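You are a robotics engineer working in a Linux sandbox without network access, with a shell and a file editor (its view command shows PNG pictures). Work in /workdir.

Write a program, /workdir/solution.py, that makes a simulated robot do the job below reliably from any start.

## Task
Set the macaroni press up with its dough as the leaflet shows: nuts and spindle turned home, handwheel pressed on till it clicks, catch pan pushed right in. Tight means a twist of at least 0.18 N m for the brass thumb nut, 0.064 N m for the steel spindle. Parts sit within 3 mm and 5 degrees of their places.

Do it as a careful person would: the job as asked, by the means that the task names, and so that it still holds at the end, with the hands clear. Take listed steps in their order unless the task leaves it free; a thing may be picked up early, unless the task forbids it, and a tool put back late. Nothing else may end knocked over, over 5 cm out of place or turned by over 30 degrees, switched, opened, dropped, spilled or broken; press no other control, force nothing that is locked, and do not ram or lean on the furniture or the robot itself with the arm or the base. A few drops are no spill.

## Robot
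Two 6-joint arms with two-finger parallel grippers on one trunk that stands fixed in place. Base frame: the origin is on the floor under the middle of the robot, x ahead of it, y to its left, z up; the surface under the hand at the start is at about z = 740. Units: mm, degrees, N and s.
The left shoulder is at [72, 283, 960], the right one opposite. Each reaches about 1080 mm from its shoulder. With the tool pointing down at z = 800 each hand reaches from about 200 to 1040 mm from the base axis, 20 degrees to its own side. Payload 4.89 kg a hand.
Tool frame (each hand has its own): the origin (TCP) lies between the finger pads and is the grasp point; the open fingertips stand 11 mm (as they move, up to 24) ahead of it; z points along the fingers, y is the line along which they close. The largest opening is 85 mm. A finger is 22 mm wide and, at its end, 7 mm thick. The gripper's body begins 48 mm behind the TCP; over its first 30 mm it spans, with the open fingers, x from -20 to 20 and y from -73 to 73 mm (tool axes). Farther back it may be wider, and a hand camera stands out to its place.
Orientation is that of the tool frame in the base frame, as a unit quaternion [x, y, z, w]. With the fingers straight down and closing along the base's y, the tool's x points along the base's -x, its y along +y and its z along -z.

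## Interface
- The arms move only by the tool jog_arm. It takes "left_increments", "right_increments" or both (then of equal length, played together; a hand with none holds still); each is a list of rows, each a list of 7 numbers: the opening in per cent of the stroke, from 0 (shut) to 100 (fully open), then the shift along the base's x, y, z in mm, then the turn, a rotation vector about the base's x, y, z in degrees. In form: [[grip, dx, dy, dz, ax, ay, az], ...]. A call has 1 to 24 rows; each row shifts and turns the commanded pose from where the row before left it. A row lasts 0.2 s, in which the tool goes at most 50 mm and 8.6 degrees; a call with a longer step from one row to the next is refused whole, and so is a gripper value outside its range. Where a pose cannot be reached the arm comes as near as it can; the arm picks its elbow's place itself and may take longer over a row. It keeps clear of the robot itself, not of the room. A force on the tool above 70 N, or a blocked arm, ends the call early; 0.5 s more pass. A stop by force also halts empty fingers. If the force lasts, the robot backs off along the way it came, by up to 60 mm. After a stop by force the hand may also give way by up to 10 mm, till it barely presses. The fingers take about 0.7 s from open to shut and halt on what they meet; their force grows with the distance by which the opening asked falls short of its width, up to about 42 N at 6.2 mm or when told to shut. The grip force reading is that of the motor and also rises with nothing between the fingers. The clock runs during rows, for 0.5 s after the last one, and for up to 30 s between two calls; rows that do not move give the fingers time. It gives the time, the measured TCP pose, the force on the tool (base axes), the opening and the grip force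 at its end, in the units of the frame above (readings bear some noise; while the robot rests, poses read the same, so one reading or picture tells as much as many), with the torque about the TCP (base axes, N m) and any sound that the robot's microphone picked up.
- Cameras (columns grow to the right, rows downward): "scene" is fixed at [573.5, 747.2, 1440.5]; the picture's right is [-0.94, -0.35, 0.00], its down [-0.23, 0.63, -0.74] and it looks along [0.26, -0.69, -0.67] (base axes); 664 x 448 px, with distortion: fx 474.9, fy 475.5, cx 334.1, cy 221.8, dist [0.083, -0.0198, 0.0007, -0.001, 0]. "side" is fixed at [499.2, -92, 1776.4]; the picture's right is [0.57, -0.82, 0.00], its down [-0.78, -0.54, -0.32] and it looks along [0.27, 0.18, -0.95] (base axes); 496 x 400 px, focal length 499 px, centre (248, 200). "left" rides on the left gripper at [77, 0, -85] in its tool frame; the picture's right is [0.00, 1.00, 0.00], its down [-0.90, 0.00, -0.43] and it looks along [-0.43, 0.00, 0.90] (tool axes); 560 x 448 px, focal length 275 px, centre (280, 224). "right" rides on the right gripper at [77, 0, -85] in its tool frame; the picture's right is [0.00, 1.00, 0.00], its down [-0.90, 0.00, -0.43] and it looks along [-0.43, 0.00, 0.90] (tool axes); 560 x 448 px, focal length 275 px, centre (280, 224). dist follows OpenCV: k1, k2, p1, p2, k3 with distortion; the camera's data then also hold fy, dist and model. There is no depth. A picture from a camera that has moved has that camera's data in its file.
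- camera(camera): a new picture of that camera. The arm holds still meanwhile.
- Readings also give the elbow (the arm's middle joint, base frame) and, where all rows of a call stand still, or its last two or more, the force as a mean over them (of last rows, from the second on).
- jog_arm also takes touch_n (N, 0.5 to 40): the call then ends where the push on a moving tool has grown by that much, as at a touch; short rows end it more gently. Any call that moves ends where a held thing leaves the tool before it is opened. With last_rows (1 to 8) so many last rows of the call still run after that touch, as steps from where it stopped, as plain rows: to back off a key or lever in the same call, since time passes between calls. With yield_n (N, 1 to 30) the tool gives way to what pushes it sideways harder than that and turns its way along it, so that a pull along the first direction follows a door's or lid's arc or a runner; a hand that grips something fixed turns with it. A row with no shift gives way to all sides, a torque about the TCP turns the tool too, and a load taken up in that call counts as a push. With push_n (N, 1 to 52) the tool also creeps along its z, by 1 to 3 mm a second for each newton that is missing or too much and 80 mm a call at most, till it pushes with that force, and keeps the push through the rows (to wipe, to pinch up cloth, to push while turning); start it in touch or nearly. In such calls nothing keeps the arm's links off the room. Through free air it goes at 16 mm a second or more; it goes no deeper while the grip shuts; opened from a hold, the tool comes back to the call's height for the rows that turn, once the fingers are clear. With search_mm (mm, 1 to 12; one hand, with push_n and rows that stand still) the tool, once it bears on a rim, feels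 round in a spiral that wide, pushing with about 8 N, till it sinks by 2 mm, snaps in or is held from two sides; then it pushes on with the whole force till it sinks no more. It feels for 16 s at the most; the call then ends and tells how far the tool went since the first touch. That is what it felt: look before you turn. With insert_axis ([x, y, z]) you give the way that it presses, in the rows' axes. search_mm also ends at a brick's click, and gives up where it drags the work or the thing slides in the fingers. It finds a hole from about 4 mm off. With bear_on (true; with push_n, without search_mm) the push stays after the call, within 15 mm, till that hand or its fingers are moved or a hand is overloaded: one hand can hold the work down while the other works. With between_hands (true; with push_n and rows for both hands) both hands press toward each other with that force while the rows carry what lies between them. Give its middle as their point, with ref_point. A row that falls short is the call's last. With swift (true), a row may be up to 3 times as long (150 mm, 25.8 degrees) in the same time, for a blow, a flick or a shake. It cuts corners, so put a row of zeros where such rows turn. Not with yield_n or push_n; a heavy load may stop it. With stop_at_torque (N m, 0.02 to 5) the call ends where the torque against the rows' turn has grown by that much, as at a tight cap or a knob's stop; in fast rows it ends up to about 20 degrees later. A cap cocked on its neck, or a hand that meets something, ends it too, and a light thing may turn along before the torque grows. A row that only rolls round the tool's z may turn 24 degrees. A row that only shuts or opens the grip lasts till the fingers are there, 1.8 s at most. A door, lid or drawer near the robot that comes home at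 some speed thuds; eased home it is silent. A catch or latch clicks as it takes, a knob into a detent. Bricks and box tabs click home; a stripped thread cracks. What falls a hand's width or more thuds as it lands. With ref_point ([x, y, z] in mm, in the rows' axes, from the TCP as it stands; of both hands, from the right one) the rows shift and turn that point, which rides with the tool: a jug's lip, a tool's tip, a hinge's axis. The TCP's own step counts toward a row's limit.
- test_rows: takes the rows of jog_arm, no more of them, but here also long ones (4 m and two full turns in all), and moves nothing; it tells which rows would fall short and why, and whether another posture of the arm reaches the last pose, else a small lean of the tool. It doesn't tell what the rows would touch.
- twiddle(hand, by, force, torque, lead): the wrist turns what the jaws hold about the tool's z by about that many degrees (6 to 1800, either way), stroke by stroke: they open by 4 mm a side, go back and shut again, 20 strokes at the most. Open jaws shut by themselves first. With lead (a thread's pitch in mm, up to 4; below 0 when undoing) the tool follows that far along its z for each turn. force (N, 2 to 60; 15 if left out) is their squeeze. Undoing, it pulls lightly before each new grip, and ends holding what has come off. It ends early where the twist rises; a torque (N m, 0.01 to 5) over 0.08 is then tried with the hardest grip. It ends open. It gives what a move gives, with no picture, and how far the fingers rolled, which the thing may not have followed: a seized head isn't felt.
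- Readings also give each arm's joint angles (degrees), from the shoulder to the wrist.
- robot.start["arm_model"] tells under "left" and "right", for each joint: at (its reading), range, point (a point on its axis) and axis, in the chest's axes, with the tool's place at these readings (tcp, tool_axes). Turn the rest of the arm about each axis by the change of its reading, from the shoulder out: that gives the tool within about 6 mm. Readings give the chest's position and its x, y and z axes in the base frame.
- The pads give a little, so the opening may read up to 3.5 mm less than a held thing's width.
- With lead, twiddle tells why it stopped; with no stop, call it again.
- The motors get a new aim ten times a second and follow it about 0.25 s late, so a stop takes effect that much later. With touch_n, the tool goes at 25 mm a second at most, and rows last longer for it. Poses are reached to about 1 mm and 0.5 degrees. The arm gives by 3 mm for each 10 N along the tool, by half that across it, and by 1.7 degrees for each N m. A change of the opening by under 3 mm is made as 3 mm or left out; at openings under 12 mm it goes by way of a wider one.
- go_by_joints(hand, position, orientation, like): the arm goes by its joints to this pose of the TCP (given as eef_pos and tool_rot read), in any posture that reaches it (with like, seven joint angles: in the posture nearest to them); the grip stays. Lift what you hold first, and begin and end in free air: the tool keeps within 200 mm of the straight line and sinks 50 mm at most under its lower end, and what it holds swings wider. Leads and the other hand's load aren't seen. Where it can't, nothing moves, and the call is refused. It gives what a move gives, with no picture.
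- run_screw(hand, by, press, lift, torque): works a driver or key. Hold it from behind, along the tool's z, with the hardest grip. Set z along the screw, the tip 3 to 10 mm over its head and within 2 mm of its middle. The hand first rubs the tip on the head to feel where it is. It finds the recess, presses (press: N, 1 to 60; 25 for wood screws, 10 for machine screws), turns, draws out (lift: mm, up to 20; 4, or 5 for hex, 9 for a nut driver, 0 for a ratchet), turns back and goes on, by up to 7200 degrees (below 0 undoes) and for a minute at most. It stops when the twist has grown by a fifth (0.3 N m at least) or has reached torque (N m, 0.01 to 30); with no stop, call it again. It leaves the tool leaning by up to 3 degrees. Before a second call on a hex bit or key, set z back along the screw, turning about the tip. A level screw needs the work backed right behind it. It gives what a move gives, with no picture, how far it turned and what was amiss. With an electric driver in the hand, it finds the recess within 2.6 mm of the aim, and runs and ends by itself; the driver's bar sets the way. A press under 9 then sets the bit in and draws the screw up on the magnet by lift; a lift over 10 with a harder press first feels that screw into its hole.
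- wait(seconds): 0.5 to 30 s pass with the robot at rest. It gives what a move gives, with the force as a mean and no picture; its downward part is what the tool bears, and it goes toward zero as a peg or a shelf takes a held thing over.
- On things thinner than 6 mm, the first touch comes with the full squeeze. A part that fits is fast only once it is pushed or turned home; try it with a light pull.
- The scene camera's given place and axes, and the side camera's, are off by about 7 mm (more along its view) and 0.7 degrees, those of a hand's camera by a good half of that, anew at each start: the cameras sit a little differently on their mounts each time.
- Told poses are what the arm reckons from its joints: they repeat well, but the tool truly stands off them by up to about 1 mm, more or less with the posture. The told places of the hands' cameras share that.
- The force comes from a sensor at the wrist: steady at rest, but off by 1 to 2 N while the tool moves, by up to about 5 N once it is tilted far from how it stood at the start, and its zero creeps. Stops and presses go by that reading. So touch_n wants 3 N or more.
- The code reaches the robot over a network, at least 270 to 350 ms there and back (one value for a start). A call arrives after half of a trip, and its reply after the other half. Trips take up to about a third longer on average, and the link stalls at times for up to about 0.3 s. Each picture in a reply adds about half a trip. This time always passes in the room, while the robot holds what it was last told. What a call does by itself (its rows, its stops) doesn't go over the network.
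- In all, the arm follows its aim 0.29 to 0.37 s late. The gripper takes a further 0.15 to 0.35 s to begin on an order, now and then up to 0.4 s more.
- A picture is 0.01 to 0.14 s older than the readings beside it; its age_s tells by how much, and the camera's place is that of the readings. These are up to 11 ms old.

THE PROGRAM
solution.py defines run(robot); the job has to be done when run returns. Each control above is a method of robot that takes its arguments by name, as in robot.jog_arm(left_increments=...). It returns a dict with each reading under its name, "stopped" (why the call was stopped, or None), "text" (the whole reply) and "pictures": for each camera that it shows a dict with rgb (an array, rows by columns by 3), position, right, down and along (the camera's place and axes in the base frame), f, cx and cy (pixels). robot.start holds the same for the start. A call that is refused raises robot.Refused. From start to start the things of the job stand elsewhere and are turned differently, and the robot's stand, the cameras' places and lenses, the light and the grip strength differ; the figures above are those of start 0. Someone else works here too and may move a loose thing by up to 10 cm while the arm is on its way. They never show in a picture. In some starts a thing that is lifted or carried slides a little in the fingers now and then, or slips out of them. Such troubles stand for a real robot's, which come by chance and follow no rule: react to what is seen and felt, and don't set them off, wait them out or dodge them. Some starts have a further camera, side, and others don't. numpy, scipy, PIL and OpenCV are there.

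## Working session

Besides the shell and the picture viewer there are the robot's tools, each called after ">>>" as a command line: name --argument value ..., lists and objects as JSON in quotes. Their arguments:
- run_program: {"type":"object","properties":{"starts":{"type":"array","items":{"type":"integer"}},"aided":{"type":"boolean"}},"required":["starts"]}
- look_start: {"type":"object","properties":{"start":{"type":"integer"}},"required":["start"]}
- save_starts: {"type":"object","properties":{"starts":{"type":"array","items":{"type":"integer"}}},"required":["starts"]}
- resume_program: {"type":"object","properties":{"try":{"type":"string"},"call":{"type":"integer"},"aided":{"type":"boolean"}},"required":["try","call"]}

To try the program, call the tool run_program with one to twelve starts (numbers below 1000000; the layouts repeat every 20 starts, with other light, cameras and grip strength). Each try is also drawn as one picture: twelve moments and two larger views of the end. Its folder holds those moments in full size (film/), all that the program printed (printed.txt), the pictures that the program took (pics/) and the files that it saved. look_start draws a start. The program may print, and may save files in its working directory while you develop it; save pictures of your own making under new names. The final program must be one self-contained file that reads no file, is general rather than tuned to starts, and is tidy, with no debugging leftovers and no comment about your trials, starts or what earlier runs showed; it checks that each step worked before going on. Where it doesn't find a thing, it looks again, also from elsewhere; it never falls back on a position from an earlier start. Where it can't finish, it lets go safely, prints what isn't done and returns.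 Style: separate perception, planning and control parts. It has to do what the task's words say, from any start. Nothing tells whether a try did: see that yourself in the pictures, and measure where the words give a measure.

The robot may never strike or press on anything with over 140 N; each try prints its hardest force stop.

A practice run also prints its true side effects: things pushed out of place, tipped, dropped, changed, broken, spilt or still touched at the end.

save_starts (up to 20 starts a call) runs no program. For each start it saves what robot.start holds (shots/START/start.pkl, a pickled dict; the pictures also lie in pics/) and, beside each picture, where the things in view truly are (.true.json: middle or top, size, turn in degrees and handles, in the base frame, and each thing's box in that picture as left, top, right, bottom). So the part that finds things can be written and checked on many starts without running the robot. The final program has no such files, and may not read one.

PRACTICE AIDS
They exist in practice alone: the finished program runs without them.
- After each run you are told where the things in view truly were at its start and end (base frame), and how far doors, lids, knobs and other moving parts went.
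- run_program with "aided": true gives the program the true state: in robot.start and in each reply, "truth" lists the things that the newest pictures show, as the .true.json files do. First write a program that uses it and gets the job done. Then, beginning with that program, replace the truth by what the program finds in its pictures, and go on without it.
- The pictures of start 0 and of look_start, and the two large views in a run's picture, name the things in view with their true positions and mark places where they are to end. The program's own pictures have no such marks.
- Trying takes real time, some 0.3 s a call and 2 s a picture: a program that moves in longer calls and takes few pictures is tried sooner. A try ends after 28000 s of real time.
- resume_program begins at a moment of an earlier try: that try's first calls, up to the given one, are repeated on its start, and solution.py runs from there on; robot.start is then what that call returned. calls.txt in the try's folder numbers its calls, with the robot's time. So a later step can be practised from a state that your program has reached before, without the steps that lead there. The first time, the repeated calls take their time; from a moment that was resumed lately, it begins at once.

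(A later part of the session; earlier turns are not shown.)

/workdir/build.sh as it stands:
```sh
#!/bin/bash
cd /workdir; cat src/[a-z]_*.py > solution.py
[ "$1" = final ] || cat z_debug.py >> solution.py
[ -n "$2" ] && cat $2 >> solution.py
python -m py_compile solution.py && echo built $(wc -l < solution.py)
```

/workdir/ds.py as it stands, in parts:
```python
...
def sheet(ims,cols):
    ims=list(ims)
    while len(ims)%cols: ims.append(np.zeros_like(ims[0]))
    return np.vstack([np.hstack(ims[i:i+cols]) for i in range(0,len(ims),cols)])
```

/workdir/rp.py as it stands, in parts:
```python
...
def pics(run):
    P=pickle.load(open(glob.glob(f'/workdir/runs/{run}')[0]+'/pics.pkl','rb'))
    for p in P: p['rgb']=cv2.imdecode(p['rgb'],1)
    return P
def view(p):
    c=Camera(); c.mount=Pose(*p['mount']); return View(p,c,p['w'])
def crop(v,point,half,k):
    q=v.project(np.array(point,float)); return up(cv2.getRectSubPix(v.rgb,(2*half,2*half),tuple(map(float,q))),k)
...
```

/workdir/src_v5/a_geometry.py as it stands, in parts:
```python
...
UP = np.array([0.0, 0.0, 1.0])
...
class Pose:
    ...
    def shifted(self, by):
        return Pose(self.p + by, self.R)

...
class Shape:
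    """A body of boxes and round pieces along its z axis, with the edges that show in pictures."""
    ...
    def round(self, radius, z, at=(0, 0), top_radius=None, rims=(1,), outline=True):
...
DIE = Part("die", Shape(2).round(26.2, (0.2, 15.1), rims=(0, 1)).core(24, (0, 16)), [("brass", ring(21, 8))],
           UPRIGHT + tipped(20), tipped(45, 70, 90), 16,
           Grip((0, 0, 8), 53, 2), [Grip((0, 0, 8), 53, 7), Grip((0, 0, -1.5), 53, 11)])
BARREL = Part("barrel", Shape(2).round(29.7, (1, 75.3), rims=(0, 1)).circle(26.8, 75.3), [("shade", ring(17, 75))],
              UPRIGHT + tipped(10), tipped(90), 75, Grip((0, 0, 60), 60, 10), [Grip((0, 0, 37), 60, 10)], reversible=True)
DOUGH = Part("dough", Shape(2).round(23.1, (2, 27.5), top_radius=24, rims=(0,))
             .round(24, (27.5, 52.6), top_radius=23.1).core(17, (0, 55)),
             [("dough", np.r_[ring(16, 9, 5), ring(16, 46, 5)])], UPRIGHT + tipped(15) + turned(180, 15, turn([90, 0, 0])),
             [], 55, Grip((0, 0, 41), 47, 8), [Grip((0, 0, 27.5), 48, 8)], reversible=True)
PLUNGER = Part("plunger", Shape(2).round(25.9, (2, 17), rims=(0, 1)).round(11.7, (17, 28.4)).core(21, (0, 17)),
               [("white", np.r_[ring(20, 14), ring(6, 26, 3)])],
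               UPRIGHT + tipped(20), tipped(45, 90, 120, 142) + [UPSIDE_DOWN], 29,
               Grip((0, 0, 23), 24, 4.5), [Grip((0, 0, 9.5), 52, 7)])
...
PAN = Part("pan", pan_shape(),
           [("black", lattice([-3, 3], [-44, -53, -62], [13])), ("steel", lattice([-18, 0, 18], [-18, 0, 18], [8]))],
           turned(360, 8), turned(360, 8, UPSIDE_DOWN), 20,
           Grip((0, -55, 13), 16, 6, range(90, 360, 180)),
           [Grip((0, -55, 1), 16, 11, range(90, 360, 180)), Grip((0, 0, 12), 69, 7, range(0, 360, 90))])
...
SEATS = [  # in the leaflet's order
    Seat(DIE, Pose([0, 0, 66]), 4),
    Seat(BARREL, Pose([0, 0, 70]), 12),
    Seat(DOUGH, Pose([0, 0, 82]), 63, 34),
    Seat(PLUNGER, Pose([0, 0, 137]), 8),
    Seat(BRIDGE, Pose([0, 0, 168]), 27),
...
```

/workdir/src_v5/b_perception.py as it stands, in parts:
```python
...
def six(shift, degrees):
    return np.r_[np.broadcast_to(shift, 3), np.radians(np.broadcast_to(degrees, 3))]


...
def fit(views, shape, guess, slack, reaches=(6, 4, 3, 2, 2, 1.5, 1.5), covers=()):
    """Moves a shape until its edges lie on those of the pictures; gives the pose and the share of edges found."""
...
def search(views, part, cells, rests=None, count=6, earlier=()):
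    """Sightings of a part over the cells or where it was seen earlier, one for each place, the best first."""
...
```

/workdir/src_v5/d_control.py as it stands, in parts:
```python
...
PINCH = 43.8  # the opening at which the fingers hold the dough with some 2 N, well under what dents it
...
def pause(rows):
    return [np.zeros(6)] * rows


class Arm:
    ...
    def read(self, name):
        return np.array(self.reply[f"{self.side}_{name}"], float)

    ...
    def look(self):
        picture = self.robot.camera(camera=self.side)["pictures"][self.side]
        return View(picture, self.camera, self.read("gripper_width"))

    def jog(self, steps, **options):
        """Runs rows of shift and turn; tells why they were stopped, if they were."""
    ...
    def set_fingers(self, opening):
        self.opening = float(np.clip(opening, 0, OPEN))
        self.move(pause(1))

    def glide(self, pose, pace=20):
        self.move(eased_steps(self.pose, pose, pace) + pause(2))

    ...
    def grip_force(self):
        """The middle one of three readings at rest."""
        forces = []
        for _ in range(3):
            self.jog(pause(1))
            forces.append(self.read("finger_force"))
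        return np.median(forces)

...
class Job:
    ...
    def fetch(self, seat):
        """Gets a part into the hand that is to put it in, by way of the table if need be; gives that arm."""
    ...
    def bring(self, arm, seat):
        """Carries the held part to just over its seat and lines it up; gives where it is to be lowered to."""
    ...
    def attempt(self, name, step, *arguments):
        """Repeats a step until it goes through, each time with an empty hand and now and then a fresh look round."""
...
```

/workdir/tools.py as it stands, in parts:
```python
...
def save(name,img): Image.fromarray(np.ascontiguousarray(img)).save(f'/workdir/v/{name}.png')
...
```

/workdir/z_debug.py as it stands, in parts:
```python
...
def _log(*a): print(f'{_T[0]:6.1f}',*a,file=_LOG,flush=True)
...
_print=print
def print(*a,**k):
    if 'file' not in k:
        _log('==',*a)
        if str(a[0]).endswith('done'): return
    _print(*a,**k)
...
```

```bash
cd /workdir && cat src/b_perception.py; cat rp.py ds.py dev.py
```

```text
# ======================================================================================
# Perception
# ======================================================================================

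SEEN = 0.42  # the score from which a sighting is believed
SURE = 0.56  # and from which a close one needs no second look
GUESSED = 1.0  # the score of a place where a part was let go or lost: it is looked for there first
NOMINAL_MOUNT = Pose([77.1, 0.0, -85.15], turn([0, -25.52, 0]) @ turn([0, 0, 90]))

# Ranges of log(green), log(red / green) and log(green / blue), each less that of the table.
COLOURS = dict(
    table=((-0.9, 0.2), (-0.06, 0.09), (-0.1, 0.12)),
    wood=((-0.9, 0.15), (0.09, 0.35), (0.2, 0.6)),
    plain=((-0.9, 0.5), (-0.1, 0.2), (-0.2, 0.25)),
    white=((-0.2, 0.5), (-0.12, 0.05), (-0.2, 0.02)),
    dough=((-0.35, 0.3), (-0.06, 0.115), (0.13, 0.6)),
    shaded_dough=((-1.1, 0.3), (0, 0.3), (0.25, 0.7)),
    brass=((-1.6, 0.4), (-0.15, 0.8), (0.68, 3)),
    red=((-3, 0), (0.5, 2), (-0.2, 0.55)),
    black=((-3, -0.7), (-0.2, 0.3), (-0.3, 0.2)),
    shade=((-4, -0.55), (-0.1, 0.5), (-0.2, 0.7)),
    steel=((-1.1, -0.12), (-0.1, 0.3), (-0.15, 0.24)))


class Camera:
    """A hand camera: where it sits on the tool, as far as that is known."""

    def __init__(self):
        self.mount = NOMINAL_MOUNT


def told_tool_pose(picture):
    axes = np.column_stack([picture["right"], picture["down"], picture["along"]])
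    return Pose(picture["position"], Rotation.from_matrix(axes).as_matrix()) @ NOMINAL_MOUNT.inverse()


class View:
    """A picture with the tool pose that it was taken from."""

    def __init__(self, picture, camera, width):
        self.camera = camera
        self.tool = told_tool_pose(picture)
        self.f, self.centre = picture["f"], np.array([picture["cx"], picture["cy"]]) - 0.5
        self.rgb = picture["rgb"]
        self.image = cv2.GaussianBlur(self.rgb.astype(np.float32), (0, 0), 0.6)
        self.free = self._unhidden_by_hand(width)
        self._colours = {}

    @property
    def eye(self):
        return self.tool @ self.camera.mount

    def _unhidden_by_hand(self, width):
        hand = np.zeros(self.rgb.shape[:2], np.uint8)
        for corners in finger_hulls(width):
            ahead = self.camera.mount.inverse()(corners)
            pixels = ahead[:, :2] / np.maximum(ahead[:, 2:], 5) * self.f + self.centre
            cv2.fillConvexPoly(hand, cv2.convexHull(pixels.astype(np.int32)), 1)
        hand[-55:] = hand[0] = hand[:, 0] = hand[:, -1] = 1
        return cv2.dilate(hand, np.ones((9, 9), np.uint8)) == 0

    @cached_property
    def _tones(self):
        red, green, blue = np.log(self.image + 8).transpose(2, 0, 1)
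        tones = np.stack([green, red - green, green - blue], -1)
        pale = self.free & (green > 4.35) & (red > blue) & (tones[..., 1] < 0.22) & (tones[..., 2] < 0.33)
        return tones - np.median(tones[pale if pale.any() else self.free], axis=0)

    def colour(self, name):
        """How well each pixel has a colour, from 0 to 1."""
        if name == "ribs":
            return self.ribs
        if name not in self._colours:
            low, high = np.array(COLOURS[name]).T
            inside = np.minimum(self._tones - low, high - self._tones) / [0.12, 0.04, 0.04]
            self._colours[name] = np.clip(0.5 + inside, 0, 1).prod(2).astype(np.float32)
        return self._colours[name]

    def _slopes(self, blur):
        du, dv = (cv2.Sobel(self.image, cv2.CV_32F, *order, scale=1 / 8) for order in ((1, 0), (0, 1)))
        return [cv2.GaussianBlur(square.sum(2), (0, 0), blur) for square in (du * du, dv * dv, du * dv)]

    @cached_property
    def grain(self):
        """Cosine and sine of twice the direction across the nearby edge, fading where there is none."""
        uu, vv, uv = self._slopes(1.3)
        return np.stack([uu - vv, 2 * uv], -1) / (uu + vv + 40)[..., None]

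    @cached_property
    def ribs(self):
        """How far edges of more than one direction crowd round each pixel, from 0 to 1."""
        uu, vv, uv = self._slopes(1.8)
        return np.clip(np.sqrt(0.51 * (uu + vv) - np.hypot((uu - vv) / 2, uv)) / 4 - 0.75, 0, 1)

    def hint(self, name):
        """Where a thing of this colour may be: the colour close by and an edge not far off."""
        edge = cv2.dilate((np.linalg.norm(self.grain, axis=2) > 0.5) * self.free.view(np.uint8), np.ones((61, 61)))
        return cv2.dilate(self.colour(name) * self.free, np.ones((9, 9))) * edge

    def project(self, points):
        ahead = self.eye.inverse()(points)
        return ahead[..., :2] / np.maximum(ahead[..., 2:], 1) * self.f + self.centre

    def shows(self, pixels):
        size = np.array(self.free.shape[::-1])
        index = np.clip(np.rint(pixels), 0, size - 1).astype(int)
        return self.free[index[..., 1], index[..., 0]]

    def sample(self, pixels, image=None):
        """Interpolated values at a two-dimensional array of pixels."""
        return np.concatenate([cv2.remap(self.image if image is None else image, rows.astype(np.float32), None,
                                         cv2.INTER_LINEAR, borderMode=cv2.BORDER_REPLICATE)
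                               for rows in np.array_split(pixels, 1 + len(pixels) // 30000)])

    def uncovered(self, points, covers):
        """Which points none of the placed shapes hides."""
        return ~np.any([shape.hides(at.inverse()(points), at.inverse()(self.eye.p), margin=1.0) for shape, at in covers], axis=0)


def expected_edges(view, shape, pose, covers=()):
    """Edge points of a placed shape that a view should show, their pixels and the edges' normals there."""
    points, tangents = shape.edges(pose.inverse()(view.eye.p))
    points, tangents = pose(points), tangents @ pose.R.T
    pixels = view.project(points)
    seen = (view.shows(pixels) | (shape is PADS)) & view.uncovered(points, covers)
    along = unit(view.project(points + 0.5 * tangents) - pixels)
    return points[seen], pixels[seen], np.c_[-along[:, 1], along[:, 0]][seen]


def nearest_edges(view, pixels, normals, reach):
    """Looks along each normal for the picture's edge; gives its offset in pixels and how clear it is."""
    if not len(pixels):
        return np.zeros(0), np.zeros(0)
    steps = np.arange(-np.ceil(reach) - 2, np.ceil(reach) + 2.1, 0.5)
    line = pixels[:, None] + steps[None, :, None] * normals[:, None]
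    aside = np.c_[normals[:, 1], -normals[:, 0]][:, None]
    profile = sum(view.sample(line + shift * aside) for shift in (-1, 0, 1)) / 3
    slope = np.linalg.norm(profile[:, 2:] - profile[:, :-2], axis=2)
    before, here, after, steps = slope[:, :-2], slope[:, 1:-1], slope[:, 2:], steps[2:-2]
    merit = np.sqrt(here) * np.exp(-(steps / reach) ** 2) * (here >= before) * (here > after)
    rows, best = np.arange(len(pixels)), merit.argmax(1)
    before, here, after = before[rows, best], here[rows, best], after[rows, best]
    offset = steps[best] + 0.25 * (before - after) / np.minimum(before - 2 * here + after, -1e-6)
    clear = np.where(merit[rows, best] > 0, here ** 2 / (here ** 2 + 8.0 ** 2), 0)
    return np.where(clear > 0, offset, 0), clear


def edge_equations(view, shape, pose, reach, covers=()):
    """One row an edge point: how it moves with the pose (6), with the mount (6), its offset and its clarity."""
    points, pixels, normals = expected_edges(view, shape, pose, covers)
    eye = view.eye
    ahead = eye.inverse()(points)
    pull = np.c_[normals, -(normals * ahead[:, :2]).sum(1) / ahead[:, 2]] * view.f / ahead[:, 2:] @ eye.R.T
    by_pose = np.c_[pull, np.cross(points - pose.p, pull)] * (shape is not PADS)
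    by_mount = -np.c_[pull @ view.tool.R, np.cross(points - eye.p, pull) @ view.tool.R]
    return np.column_stack([by_pose, by_mount, *nearest_edges(view, pixels, normals, reach)])


def robust_step(equations, reach, strayed, slack):
    """Least-squares step that ignores stray edges and is drawn back to the first guess."""
    jacobian, offset, clear = equations[:, :len(slack)], equations[:, -2], equations[:, -1]
    stiffness, step = 1 / slack ** 2, np.zeros(len(slack))
    for scale in (0.6 * reach, 0.4 * reach, 0.3 * reach):
        weight = clear / (1 + ((offset - jacobian @ step) / scale) ** 2) / max(1, reach / 2) ** 2
        step = np.linalg.solve(jacobian.T * weight @ jacobian + np.diag(stiffness),
                               jacobian.T @ (weight * offset) - stiffness * strayed)
    return step


def six(shift, degrees):
    return np.r_[np.broadcast_to(shift, 3), np.radians(np.broadcast_to(degrees, 3))]


def gap(start, end):
    return six(end.p - start.p, turn_between(start.R, end.R))


def stepped(pose, step):
    return Pose(pose.p + step[:3], turn(np.degrees(step[3:])) @ pose.R)


def fit(views, shape, guess, slack, reaches=(6, 4, 3, 2, 2, 1.5, 1.5), covers=()):
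    """Moves a shape until its edges lie on those of the pictures; gives the pose and the share of edges found."""
    pose, support = guess, 0.0
    for reach in reaches:
        equations = np.vstack([edge_equations(view, shape, pose, reach, covers) for view in views])
        if len(equations) < 8:
            return guess, 0.0
        support = np.mean(equations[:, -1] * np.exp(-equations[:, -2] ** 2 / 2))
        pose = stepped(pose, robust_step(equations, reach, gap(guess, pose), slack))
    return pose, support


def calibrate(camera, views, guess, covers=()):
    """Fits the camera's mount and the stand's pose to views of the stand taken with open fingers."""
    pose, slack = guess, np.r_[six([10, 10, 0.3], [0.02, 0.02, 5]), six(2, 0.15)]
    for i, reach in enumerate((12, 10, 8, 6, 4, 3, 2, 4, 3, 2, 1.5, 1.5)):
        equations = [edge_equations(view, STAND.shape, pose, reach, covers) for view in views]
        if i > 6:
            equations += [edge_equations(view, PADS, view.tool, reach) for view in views]
        step = robust_step(np.vstack(equations), reach,
                           np.r_[gap(guess, pose), gap(NOMINAL_MOUNT, camera.mount)], slack)
        pose, camera.mount = stepped(pose, step[:6]), stepped(camera.mount, step[6:])
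    return fit(views, STAND.shape, pose, slack[:6], (1.5,), covers)


@dataclass(eq=False)
class Sighting:
    part: Part
    pose: Pose
    score: float

    @property
    def middle(self):
        return self.pose([0, 0, self.part.height / 2])


def seen_mean(views, points, value):
    """Mean of value(view, pixels) over the points of each row and the views that show them."""
    total = count = 0
    for view in views:
        pixels = view.project(points)
        seen = view.shows(pixels)
        total, count = total + (value(view, pixels) * seen).sum(1), count + seen.sum(1)
    return total / np.maximum(count, 0.8 * points.shape[1])


def has_colour(views, points, name):
    return seen_mean(views, points, lambda view, pixels: view.sample(pixels, view.colour(name)))


def colour_match(views, part, origins, R):
    return np.min([has_colour(views, origins[:, None] + points @ R.T, name) for name, points in part.patches_in(R)], axis=0)


def edge_match(views, part, origins, R, count):
    """Rough agreement of the part's upper edges with the pictures, for many places at once."""
    points, tangents = part.shape.edges(R[2] * 1e4 + 1)
    chosen = np.linspace(0, len(points) - 1, count).astype(int)
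    points, tangents = origins[:, None] + points[chosen] @ R.T, tangents[chosen] @ R.T

    def agreement(view, pixels):
        du, dv = unit(view.project(points + tangents) - pixels).transpose(2, 0, 1)
        grain = view.sample(pixels, view.grain)
        return grain[..., 0] * (dv * dv - du * du) - grain[..., 1] * 2 * du * dv

    return seen_mean(views, points, agreement)


def likely_poses(views, part, cells, rests, count):
    """The best poses of a part that rests with its most telling patch over one of the cells."""
    @cache
    def hinted(name, height):
        above = cells[:, None] + UP * height
        return cells[np.max([view.sample(view.project(above), view.hint(name))[:, 0] for view in views], 0) > 0.5]

    found, on_holder = [], [(R, 24) for R in rests if part is SPINDLE and abs(R[2, 2]) < 0.15]
    for R, raised in [(R, 0) for R in rests] + on_holder:
        name, patch = part.patches_in(R)[0]
        anchor = R @ patch.mean(0)
        lift = 0 if part is LEAFLET else raised - part.shape.lowest(R)
        origins = hinted(name, round(lift + anchor[2])) + [-anchor[0], -anchor[1], lift]
        if not len(origins):
            continue
        colour = np.sqrt(colour_match(views, part, origins, R))
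        best = np.flatnonzero(colour > 0.55)
        for samples, keep in ((11, 400), (40, 40)):
            score = colour[best] * edge_match(views, part, origins[best], R, samples) if len(best) else np.zeros(0)
            best, score = best[np.argsort(-score)[:keep]], np.sort(score)[::-1]
        found += [Sighting(part, Pose(origin, R), value) for origin, value in zip(origins[best], score)]
    kept = []
    for sighting in sorted(found, key=lambda s: -s.score):
        rivals = [other for other in kept if np.linalg.norm(other.middle - sighting.middle) < 20]
        if len(rivals) < 3 and not any(np.allclose(other.pose.R, sighting.pose.R) for other in rivals):
            kept.append(sighting)
            if len(kept) == count:
                break
    return [sighting.pose for sighting in kept]


def rhythm(view, pose):
    """Share of the changes in brightness along a spindle's shank that keep time with its thread."""
    heights = np.arange(3, 59, 0.8)
    lines = pose(lattice([-3, 0, 3], [-3, 0, 3], heights)).reshape(9, -1, 3)
    changes = np.diff(view.sample(view.project(lines)).mean(2))
    waves = np.exp(2j * np.pi * np.outer(heights[1:], [0.96, 1, 1.04]) / SPINDLE_THREAD.pitch)
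    return 2 * (np.abs(changes @ waves) ** 2).sum(0).max() / ((changes ** 2 + 1).sum() * changes.shape[1])


def refine(views, part, guess, slack, reaches=(5, 4, 3, 2, 2, 1.5, 1.5)):
    pose, support = fit(views, part.shape, guess, slack, reaches)
    if part.patches_in(pose.R) is RIBS:
        support *= min(1, 0.5 + 1.5 * max(rhythm(view, pose) for view in views))
    return Sighting(part, pose, support * np.sqrt(colour_match(views, part, pose.p[None], pose.R)[0]))


def search(views, part, cells, rests=None, count=6, earlier=()):
    """Sightings of a part over the cells or where it was seen earlier, one for each place, the best first."""
    slack = six([6, 6, 0.3], [0.02, 0.02, 5]) if part in (STAND, LEAFLET) else six(4, 8)
    guesses = likely_poses(views, part, cells, rests or part.rests, count) + [seen.pose for seen in earlier]
    kept = []
    for sighting in sorted((refine(views, part, guess, slack) for guess in guesses), key=lambda s: -s.score):
        if all(np.linalg.norm(other.middle - sighting.middle) > 20 for other in kept):
            kept.append(sighting)
    return kept


def levelled(R):
    """The nearest orientation with the axis straight up or down."""
    axis = R[:, 2] * np.sign(R[2, 2])
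    return turn(unit(np.cross(axis, UP)) * np.degrees(np.arccos(min(axis[2], 1)))) @ R


def best_of(sightings):
    return max(sightings, key=lambda seen: seen.score, default=None)


def borne(seen):
    """A sighting, marked down as far as it floats over or sinks into what could bear the part."""
    levels = np.r_[LEVELS, [BOARD + 17, BOARD + 24] * (seen.part is SPINDLE)]
    astray = np.abs(levels - seen.pose.p[2] - seen.part.shape.lowest(seen.pose.R)).min()
    return Sighting(seen.part, seen.pose, seen.score * np.exp(-max(0, astray / 10 - 0.2) ** 2))


def examine(views, rough):
    """Settles from close views how a part rests: flat on the table or a board, or else leaning."""
    part, R = rough.part, rough.pose.R
    flat = turn(UP * np.degrees(np.arctan2(R[1, 2], R[0, 2]))) @ part.on_side if lying(R) else levelled(R)
    top = np.r_[rough.pose([0, 0, 0.8 * part.height])[:2], 0]

    def resting(R, ground):
        return Pose(top - R[:, 2] * [1, 1, 0] * 0.8 * part.height + UP * (ground - part.shape.lowest(R)), R)

    level = best_of(refine(views, part, resting(flat, z), six([4, 4, 0.2], [0.01, 0.01, 8])) for z in (BOARD, TABLE))
    guesses = [rough.pose] + [resting(turn(axes[:, 1] * 11) @ flat, TABLE) for axes in turned(360, 90, flat)]
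    leaning = best_of(borne(refine(views, part, guess, six(4, 8))) for guess in guesses)
    return leaning if leaning.score > level.score + 0.07 else level


def evidence(views, seen):
    """Edges found less edges missed: unlike the score, it favours a pose that explains more of the picture."""
    return (seen.score - 0.35) * sum(len(expected_edges(view, seen.part.shape, seen.pose)[0]) for view in views)


def recognise(views, part, areas, admits):
    """The best sighting of a part in close views, whichever way up, from the first area with a sure one on."""
    found, best = [], None
    for cells in areas:
        found += [examine(views, rough) for _, rests in groupby([*part.rests, *part.fallen], lambda R: round(R[2, 2], 2))
                  for rough in search(views, part, cells, list(rests), 4)[:1] if rough.score > 0.8 * SEEN]
        best = max(filter(admits, found), default=None,
                   key=lambda seen: evidence(views, seen) * (1.1 if seen.pose.tilt < 60 else 1))
        if best and best.score > SURE:
            break
    return best


def held_pose(view, part, expected, pivot, squeeze):
    """A held part's pose in the tool frame, squeezed as it is: it may have slid between the pads or swung."""
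    view = copy(view)
    view.tool = Pose(np.zeros(3), np.diag([1, squeeze, 1]))

    def best_fit(moves, slack, reaches):
        guesses = [Pose(pivot + UP * slide, turn([0, swing, 0])) @ expected.shifted(-pivot) for slide, swing in moves]
        return max((fit([view], part.shape, guess, slack, reaches) for guess in guesses), key=lambda fitted: fitted[1])

    unmoved = expected, best_fit([(0, 0)], six([0.4, 0.3, 0.4], 0.3), (2, 1.5, 1.5))[1]
    slid = best_fit([(2, 0), (6, 0), (10, 0)], six([0.4, 0.3, 3], 0.3), (4, 3, 2, 1.5, 1.5))
    swung = best_fit([(0, 0), (5, 0), (0, -9), (0, 9)], six([2, 0.3, 3], [0.3, 4, 0.3]), (7, 5, 3, 2, 1.5, 1.5))
    return max(((0, unmoved), (0.1, slid), (0.22, swung)), key=lambda case: case[1][1] - case[0])[1]


def on_press(views, part, guesses, slack, covers):
    """The best sighting near one of the guesses of a part that the press may largely hide; None if there is none."""
    name, patch = part.patches[0]
    found = []
    for guess in guesses:
        pose, support = fit(views, part.shape, guess, slack, (4, 3, 2, 1.5, 1.5), covers)
        patches = [(view, pose(patch)[view.uncovered(pose(patch), covers)]) for view in views]
        colour = max((has_colour([view], points[None], name)[0] for view, points in patches if len(points)), default=0)
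        found.append(Sighting(part, pose, support * (1 if part is BARREL else np.sqrt(colour))))
    return best_of(seen for seen in found if seen.score > SEEN)


def height_over_seat(view, seat, stand, covers):
    """How high a part stands over its seat; infinite if it is not in line with it."""
    home = stand @ seat.pose
    if seat.part is DOUGH:
        return 0 if has_colour([view], home(ring(10, DOUGH.height))[None], "shaded_dough")[0] > 0.6 else np.inf
    guesses = [home @ Pose(UP * height, R) for height in np.arange(0, seat.mouth + 3, 4)
               for R in (SPINDLE.rests if seat.part is SPINDLE else UPRIGHT)]
    seen = on_press([view], seat.part, guesses, six([1, 1, 3], [3, 3, 6]), covers)
    if seen and np.linalg.norm((seen.pose.p - home.p)[:2]) < 4:
        return seen.pose.p[2] - home.p[2]
    return np.inf


def pan_between_rails(views, stand, covers):
    """The pan's pose in the stand's frame; None if it does not lie in its track."""
    guesses = [stand @ PAN_HOME.pose.shifted([0, -way, 0]) for way in range(0, 72, 6)]
    seen = on_press(views, PAN, guesses, six([2, 4, 1], [1, 1, 3]), covers)
    pose = seen and stand.inverse() @ seen.pose
    return pose if seen and abs(pose.p[0]) < 4 and abs(pose.yaw) < 7 and pose.tilt < 6 else None
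from dev import *
def pics(run):
    P=pickle.load(open(glob.glob(f'/workdir/runs/{run}')[0]+'/pics.pkl','rb'))
    for p in P: p['rgb']=cv2.imdecode(p['rgb'],1)
    return P
def view(p):
    c=Camera(); c.mount=Pose(*p['mount']); return View(p,c,p['w'])
def crop(v,point,half,k):
    q=v.project(np.array(point,float)); return up(cv2.getRectSubPix(v.rgb,(2*half,2*half),tuple(map(float,q))),k)
def ptruth(p,n): return [t for t in p['truth'] or [] if t['name'].endswith(n)]
import pickle, glob, numpy as np, cv2
from tools import save, up
RUNS={int(p.split('start')[1]):p for p in sorted(glob.glob('/workdir/runs/01[01]_start*')) if glob.glob(p+'/ex.pkl')}
def ld(s): return pickle.load(open(RUNS[s]+'/ex.pkl','rb'))
def sheet(ims,cols):
    ims=list(ims)
    while len(ims)%cols: ims.append(np.zeros_like(ims[0]))
    return np.vstack([np.hstack(ims[i:i+cols]) for i in range(0,len(ims),cols)])
import glob
for f in sorted(glob.glob('/workdir/src/[a-z]_*.py')): exec(compile(open(f).read(),f,'exec'))
from ds import *
np.set_printoptions(precision=2,suppress=True,linewidth=170)
def tru(d,n,key='start'):
    return [t for t in d[key]['truth'] if t['name'].endswith(n)]
def stand_true(d):
    t=tru(d,'stand')[0]; R=turn(UP*t['yaw']); return Pose(np.r_[t['centre'][:2],TABLE]+20*R[:,1],R)
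def draw(view,items,k=3,crop=None,pad=15,size=None):
    im=up(view.rgb,k).copy(); allp=[]
    for shape,pose in items:
        P,px,n=expected_edges(view,shape,pose); allp.append(px)
        for q in px: cv2.circle(im,tuple(((q+0.5)*k*4-2).astype(int)),3,(0,255,255),-1,cv2.LINE_AA,2)
    if size:
        a=np.vstack(allp); c=(a.min(0)+a.max(0))/2*k if len(a) else np.array([280,224])*k
        return cv2.getRectSubPix(im,(size,size),tuple(map(float,c)))
    return im
CAL=pickle.load(open('/workdir/cal.pkl','rb'))
def camera_of(s,side):
    c=Camera(); c.mount=Pose(*CAL[s,side][:2]); return c
def stand_of(s,side): return Pose(*CAL[s,side][2:])
SIDE=dict(die='left',barrel='left',dough='left',plunger='left',pan='left',bridge='right',nut0='right',nut1='right',spindle='right',handwheel='right')
def true_of(d,n,key='start'):
    t=tru(d,n.rstrip('01'),key); return t[int(n[-1])] if n.startswith('nut') else t[0]
```

```bash
cd /workdir && for s in 180 182 196 194; do echo $s; awk '/== barrel: done/{f=1} /== dough: done/{f=0} f' runs/030_start$s/log.txt | tail -16 | sed -e 's/  */ /g' | cut -c1-170; done
```

```text
180
 200.2 held dough 0.69 [0. 0. 0. 0. 0. 0.] at [720.9 15.9 973.7] t0 []
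 200.2 stand [721.4 15.8 739.7] y-82 t0.0 0.83
 203.2 jog l n7 p[721.6 16.2 949.1] roll30 w43.2/44 ff2.3 F[ 1. -0.3 -1.2] Mz-0.01 
 203.2 look #29 l [ 0. -0.1 0.1]
 203.2 held dough 0.71 [0. 0. 0. 0. 0. 0.] at [721.7 16. 922.4] t0 []
 203.2 stand [721.6 15.9 739.7] y-82 t0.0 0.84
 205.4 jog l n3 p[721.4 15. 947. ] roll30 w43.2/44 ff2.5 F[ 1.2 -0.2 -0.8] Mz0.01 
 210.3 jog l n19 {'touch_n': 3} p[722.1 17. 911.1] roll30 w43.2/44 ff2.3 F[ 0.6 -0.4 -0.5] Mz0.02 
 211.7 jog l n2 p[722.1 17. 911.1] roll30 w43.2/44 ff2.0 F[ 0.7 -0.3 -0.6] Mz0.02 
 211.7 lowered dough [0.6 1. 1. ] []
 213.4 jog l n1 p[722.1 17. 911.2] roll30 w60.8/61 ff0.1 F[ 0.6 -0.2 0.7] Mz0.02 
 215.6 jog l n6 p[721.5 17.6 935.4] roll30 w60.8/61 ff0.0 F[ 0.9 -0.6 -0.6] Mz-0.03 
 217.7 jog l n5 p[721.6 15.7 922. ] roll30 w84.8/85 ff0.1 F[ 0.5 -0.3 0.5] Mz0.0 
 217.7 look #30 l [ 0.1 -0.2 -0.1]
 217.7 stand [721.4 15.9 739.7] y-82 t0.0 0.84
 217.7 seat check dough 0 []
182
 193.2 held dough 0.63 [0. 0. 0. 0. 0. 0.] at [ 688.8 -150.5 974.2] t0 []
 193.2 stand [ 688.3 -150.1 739.6] y-164 t0.0 0.79
 196.1 jog l n7 p[ 688.8 -149.9 950.2] roll-19 w44.5/44 ff1.2 F[-0.5 -0.2 -0.8] Mz0.01 
 196.1 look #29 l [0.3 0.3 0.2]
 196.1 held dough 0.68 [0. 0. 0. 0. 0. 0.] at [ 689. -149.4 922.3] t0 []
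 196.1 stand [ 688.3 -149.9 739.6] y-164 t0.0 0.79
 198.1 jog l n3 p[ 688.6 -149.8 948.6] roll-19 w44.5/44 ff2.1 F[ 0.1 -0.3 -0.9] Mz0.01 
 202.8 jog l n19 {'touch_n': 3} p[ 689. -150.1 910.9] roll-20 w44.5/44 ff1.6 F[-0.7 -0.3 -0.6] Mz0.0 
 204.1 jog l n2 p[ 689. -150.2 910.8] roll-20 w44.5/44 ff1.8 F[-0.5 -0.1 -0.6] Mz0.02 
 204.1 lowered dough [ 0.5 -0.3 -0.4] []
 205.7 jog l n1 p[ 689. -150.2 910.9] roll-20 w61.1/61 ff0.0 F[-0.6 0. 0.5] Mz0.02 
 207.8 jog l n6 p[ 688.9 -150.2 935.6] roll-20 w61.1/61 ff0.2 F[ 0. 0. -0.3] Mz-0.01 
 209.8 jog l n5 p[ 687.7 -149.8 921.8] roll-20 w85.1/85 ff0.1 F[-0.5 0. 1. ] Mz0.01 
 209.8 look #30 l [ 0.5 -0.1 0.2]
 209.8 stand [ 688.4 -150. 739.9] y-164 t0.0 0.78
 209.8 seat check dough 0 []
196
 365.8 held dough 0.68 [-0.86 0.23 1.53 -0.03 0.11 0. ] at [552. 81. 973.6] t0 []
 365.8 stand [550.6 80.9 740. ] y171 t0.0 0.75
 368.7 jog l n7 p[550.2 81. 950.7] roll-12 w43.2/44 ff1.8 F[ 0.7 0.3 -1.5] Mz0.02 
 368.7 look #49 l [-0.1 0.1 0.2]
 368.7 held dough 0.75 [0. 0. 0. 0. 0. 0.] at [550.5 81.3 923.2] t0 []
 368.7 stand [550.5 80.7 740.2] y171 t0.0 0.81
 370.9 jog l n3 p[549.8 79.9 948. ] roll-13 w43.2/44 ff2.3 F[ 0.8 0.3 -1.3] Mz0.02 
 375.7 jog l n19 {'touch_n': 3} p[550.2 79.6 911.9] roll-13 w43.2/44 ff2.3 F[ 0.6 0.4 -1.3] Mz0.01 
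 377.1 jog l n2 p[550.1 79.6 911.8] roll-13 w43.2/44 ff2.6 F[ 0.7 0. -1.3] Mz0.01 
 377.1 lowered dough [ 0.1 -0.9 0.5] []
 378.7 jog l n1 p[550.1 79.6 911.9] roll-13 w61.2/61 ff0.0 F[ 0.4 0.5 -0.3] Mz0.01 
 380.9 jog l n6 p[549.9 79.7 936.5] roll-13 w61.2/61 ff0.1 F[ 0.7 0.2 -0.4] Mz-0.01 
 383.0 jog l n5 p[550.4 81.1 922. ] roll-13 w85.2/85 ff0.1 F[ 0.6 0.4 -0.1] Mz0.01 
 383.0 look #50 l [-0.1 0.1 0.1]
 383.0 stand [550.5 80.7 739.9] y171 t0.0 0.79
 383.0 seat check dough 0 []
194
 285.5 held dough 0.61 [0. 0. 0. 0. 0. 0.] at [650.1 81.4 974.2] t0 []
 285.5 stand [650.3 80.7 739.2] y-22 t0.0 0.69
 288.4 jog l n7 p[650.8 80.7 948.1] roll4 w44.4/44 ff1.5 F[-0.2 0. -0.7] Mz0.01 
 288.4 look #37 l [-0.1 0.1 0.3]
 288.4 held dough 0.70 [0. 0. 0. 0. 0. 0.] at [650.4 80.8 921.4] t0 []
 288.4 stand [650.2 81. 739.5] y-22 t0.0 0.66
 290.5 jog l n3 p[650.9 80.5 947. ] roll4 w44.4/44 ff1.7 F[-0.6 0.3 -0.5] Mz0.0 
 295.2 jog l n19 {'touch_n': 3} p[651.1 80.4 911.1] roll3 w44.4/44 ff1.2 F[-0.5 0.7 -0.3] Mz0.02 
 296.6 jog l n2 p[651.1 80.4 911.2] roll3 w44.4/44 ff1.5 F[-0.3 0.6 -0.5] Mz0.02 
 296.6 lowered dough [ 0.6 -0.6 1.2] []
 298.1 jog l n1 p[651.1 80.4 911.3] roll3 w61.2/61 ff0.1 F[-0.2 0.4 0.5] Mz0.02 
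 300.2 jog l n6 p[650.6 80.8 935.8] roll3 w61.2/61 ff0.0 F[-0.1 0. -0.2] Mz-0.02 
 302.2 jog l n5 p[650.4 81.9 922.3] roll3 w85.1/85 ff0.1 F[-0.2 0.8 0.3] Mz0.0 
 302.2 look #38 l [-0.1 -0.2 -0.2]
 302.2 stand [650.3 80.9 739.4] y-22 t0.0 0.67
 302.2 seat check dough 0 []
```

```bash
cd /workdir && cat > t61.py <<'E'
from rp import *
import re,sys
ims=[]
TOP=Shape(1).round(23.1,(27.5,52.6),rims=(1,),outline=False)
for r in sorted(glob.glob(sys.argv[1])):
    L=open(r+'/log.txt').read().split('\n')
    i=max(k for k,l in enumerate(L) if 'seat check dough' in l)
    n=[int(re.search(r'look #(\d+)',l).group(1)) for l in L[:i] if 'look #' in l][-1]
    P=pics(r.split('/')[-1]); p=P[n]; v=view(p); st=Pose(*p['stand'])
    b,sb=fit([v],BARREL.shape,st@SEATS[1].pose,six([1.5,1.5,.3],.05),(4,3,2,1.5,1.5))
    best=max((fit([v],TOP,(st@SEATS[2].pose).shifted([dx,dy,0]),six([2,2,.3],.05),(2,2,1.5,1.5),[]) for dx in(-2,0,2) for dy in (-2,0,2)),key=lambda f:f[1])
    d=best[0]
    T=v.tool.R
    print(r[-3:],'barrel-stand',((b.p-st.p)@T)[:2].round(1),'dough-stand',((d.p-st.p)@T)[:2].round(1),'|%.1f|'%np.linalg.norm((d.p-st.p)[:2]),'dough-barrel |%.1f|'%np.linalg.norm((d.p-b.p)[:2]),'%.2f %.2f'%(sb,best[1]))
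    ims.append(crop(v,st([0,0,140]),60,3))
save('dough',sheet(ims,5))
E
OMP_NUM_THREADS=1 python t61.py 'runs/030_*'
```

```text
180 barrel-stand [ 0.5 -0.3] dough-stand [-0.3  1.7] |1.6| dough-barrel |2.1| 0.80 0.76
182 barrel-stand [0.4 0. ] dough-stand [-0.8  2.7] |3.5| dough-barrel |3.0| 0.71 0.62
185 barrel-stand [ 0.5 -0.1] dough-stand [-1.4 -1.1] |2.0| dough-barrel |2.2| 0.73 0.72
186 barrel-stand [0.2 0.4] dough-stand [ 1.2 -1.2] |2.0| dough-barrel |2.0| 0.66 0.51
189 barrel-stand [-0.7 -0.8] dough-stand [-1.5 -0.3] |1.8| dough-barrel |0.9| 0.70 0.68
191 barrel-stand [1.3 0.5] dough-stand [0.8 1.1] |1.1| dough-barrel |0.8| 0.77 0.65
192 barrel-stand [-0.6  0.6] dough-stand [-1.8 -1.7] |2.4| dough-barrel |2.5| 0.76 0.56
194 barrel-stand [ 0.3 -0.1] dough-stand [-0.6  0.2] |0.7| dough-barrel |1.0| 0.60 0.58
195 barrel-stand [ 0.4 -0.1] dough-stand [0.7 1.4] |1.2| dough-barrel |1.5| 0.79 0.64
196 barrel-stand [1.1 0.3] dough-stand [ 3.1 -1.9] |3.5| dough-barrel |2.9| 0.77 0.59
```

View /workdir/v/dough.png

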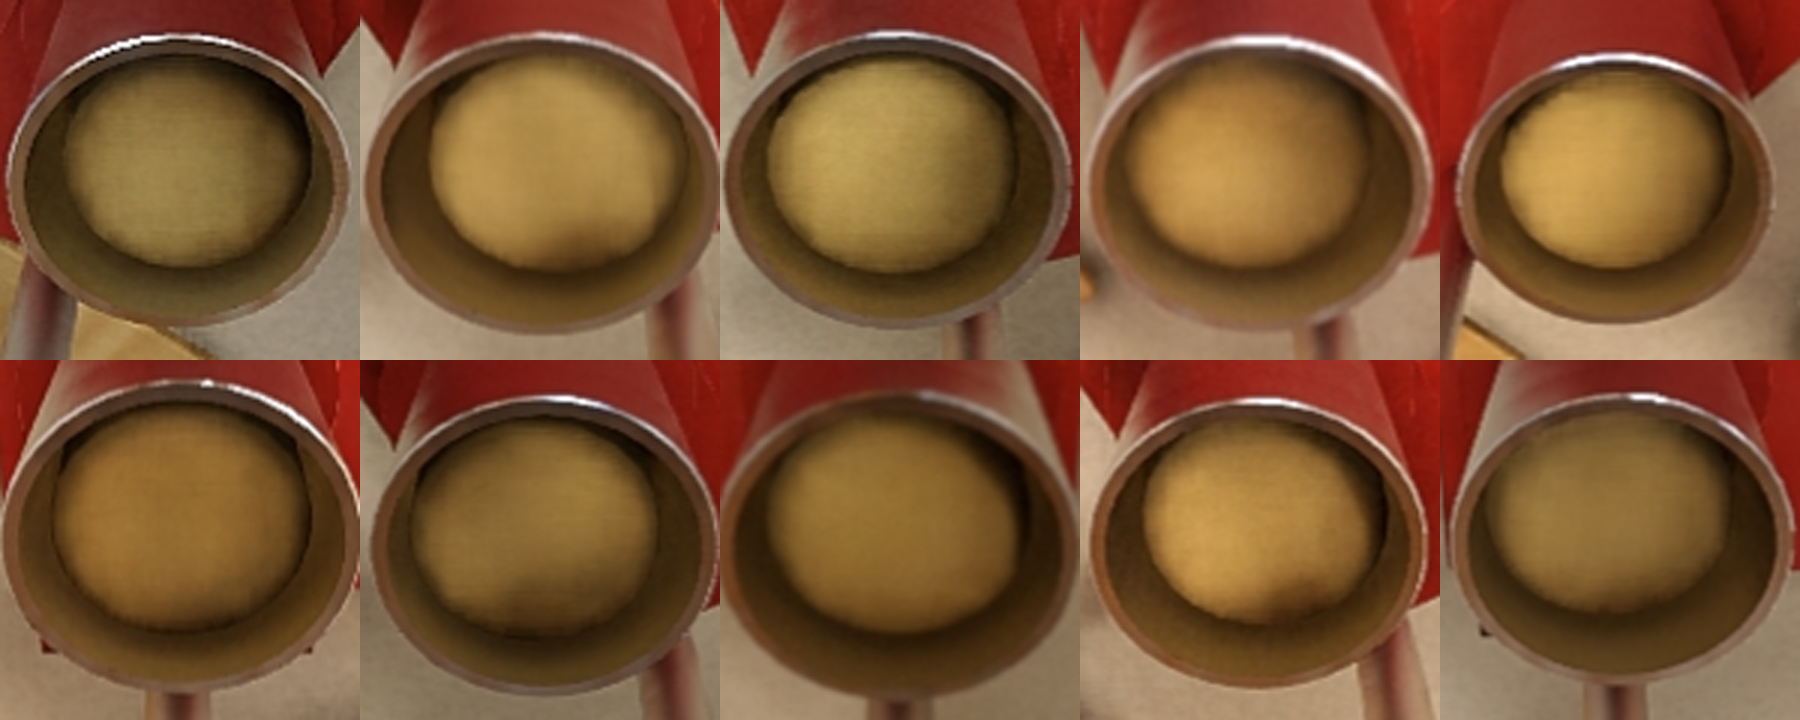

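```bash
cd /workdir
cat > x_fall.py <<'E'

_WAYS=[(34,61),(31,46.9),(31,49.5),(14,61)]
def run(robot):
    try:
        job=Job(robot); scene=job.scene
        job.attempt("left side", job.get_to_know, job.left, [DIE, BARREL, DOUGH, PLUNGER, PAN])
        job.attempt("die", job.put_in, SEATS[0])
        seat=SEATS[2]; got={}
        def first():
            got['arm']=job.fetch(seat); got['tool']=job.bring(got['arm'],seat)
        job.attempt('dough',first)
        arm,tool=got['arm'],got['tool']; home=tool.shifted(-UP*seat.rest)
        def where():
            arm.look(); t=[t for t in _TRUTH['last'] if t['name'].endswith('dough')][0]
            return np.array(t['centre']),t['tilt']
        out=[]
        for k in range(20):
            height,width=_WAYS[k%len(_WAYS)]
            arm.glide(home.shifted(UP*height),8)
            a,ta=where(); at=arm.pose; ff=arm.grip_force()
            arm.opening=width; arm.jog(pause(4)); w=arm.read('gripper_width')
            b,tb=where()
            d=(b-a)@at.R
            _log('FALL',k%len(_WAYS),f'h{a[2]-849:.0f} ff{ff:.1f} w{w} tilt {ta} {tb} z{b[2]:.0f} d {d[0]:.1f} {d[1]:.1f}')
            out.append(f'{k%len(_WAYS)}:{np.hypot(*d[:2]):.1f}')
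            if abs(b[2]-849)>3 and tb>20: break
            arm.set_fingers(62)
            b,tb=where()
            if k==0: off=at.p-a
            arm.glide(Pose([*(b+off)[:2],home.p[2]],home.R),8)
            arm.opening=PINCH; arm.jog(pause(1))
            if arm.grip_force()<1.3:
                arm.set_fingers(62); arm.opening=PINCH-1.5; arm.jog(pause(1))
        _print(' '.join(out))
    except Exception: _log(_tb.format_exc()); _print(_tb.format_exc()[-600:])
    finally: _log('END'); _pk.dump(_PICS,open('pics.pkl','wb'))
E
./build.sh debug x_fall.py
```

```text
built 1976
```

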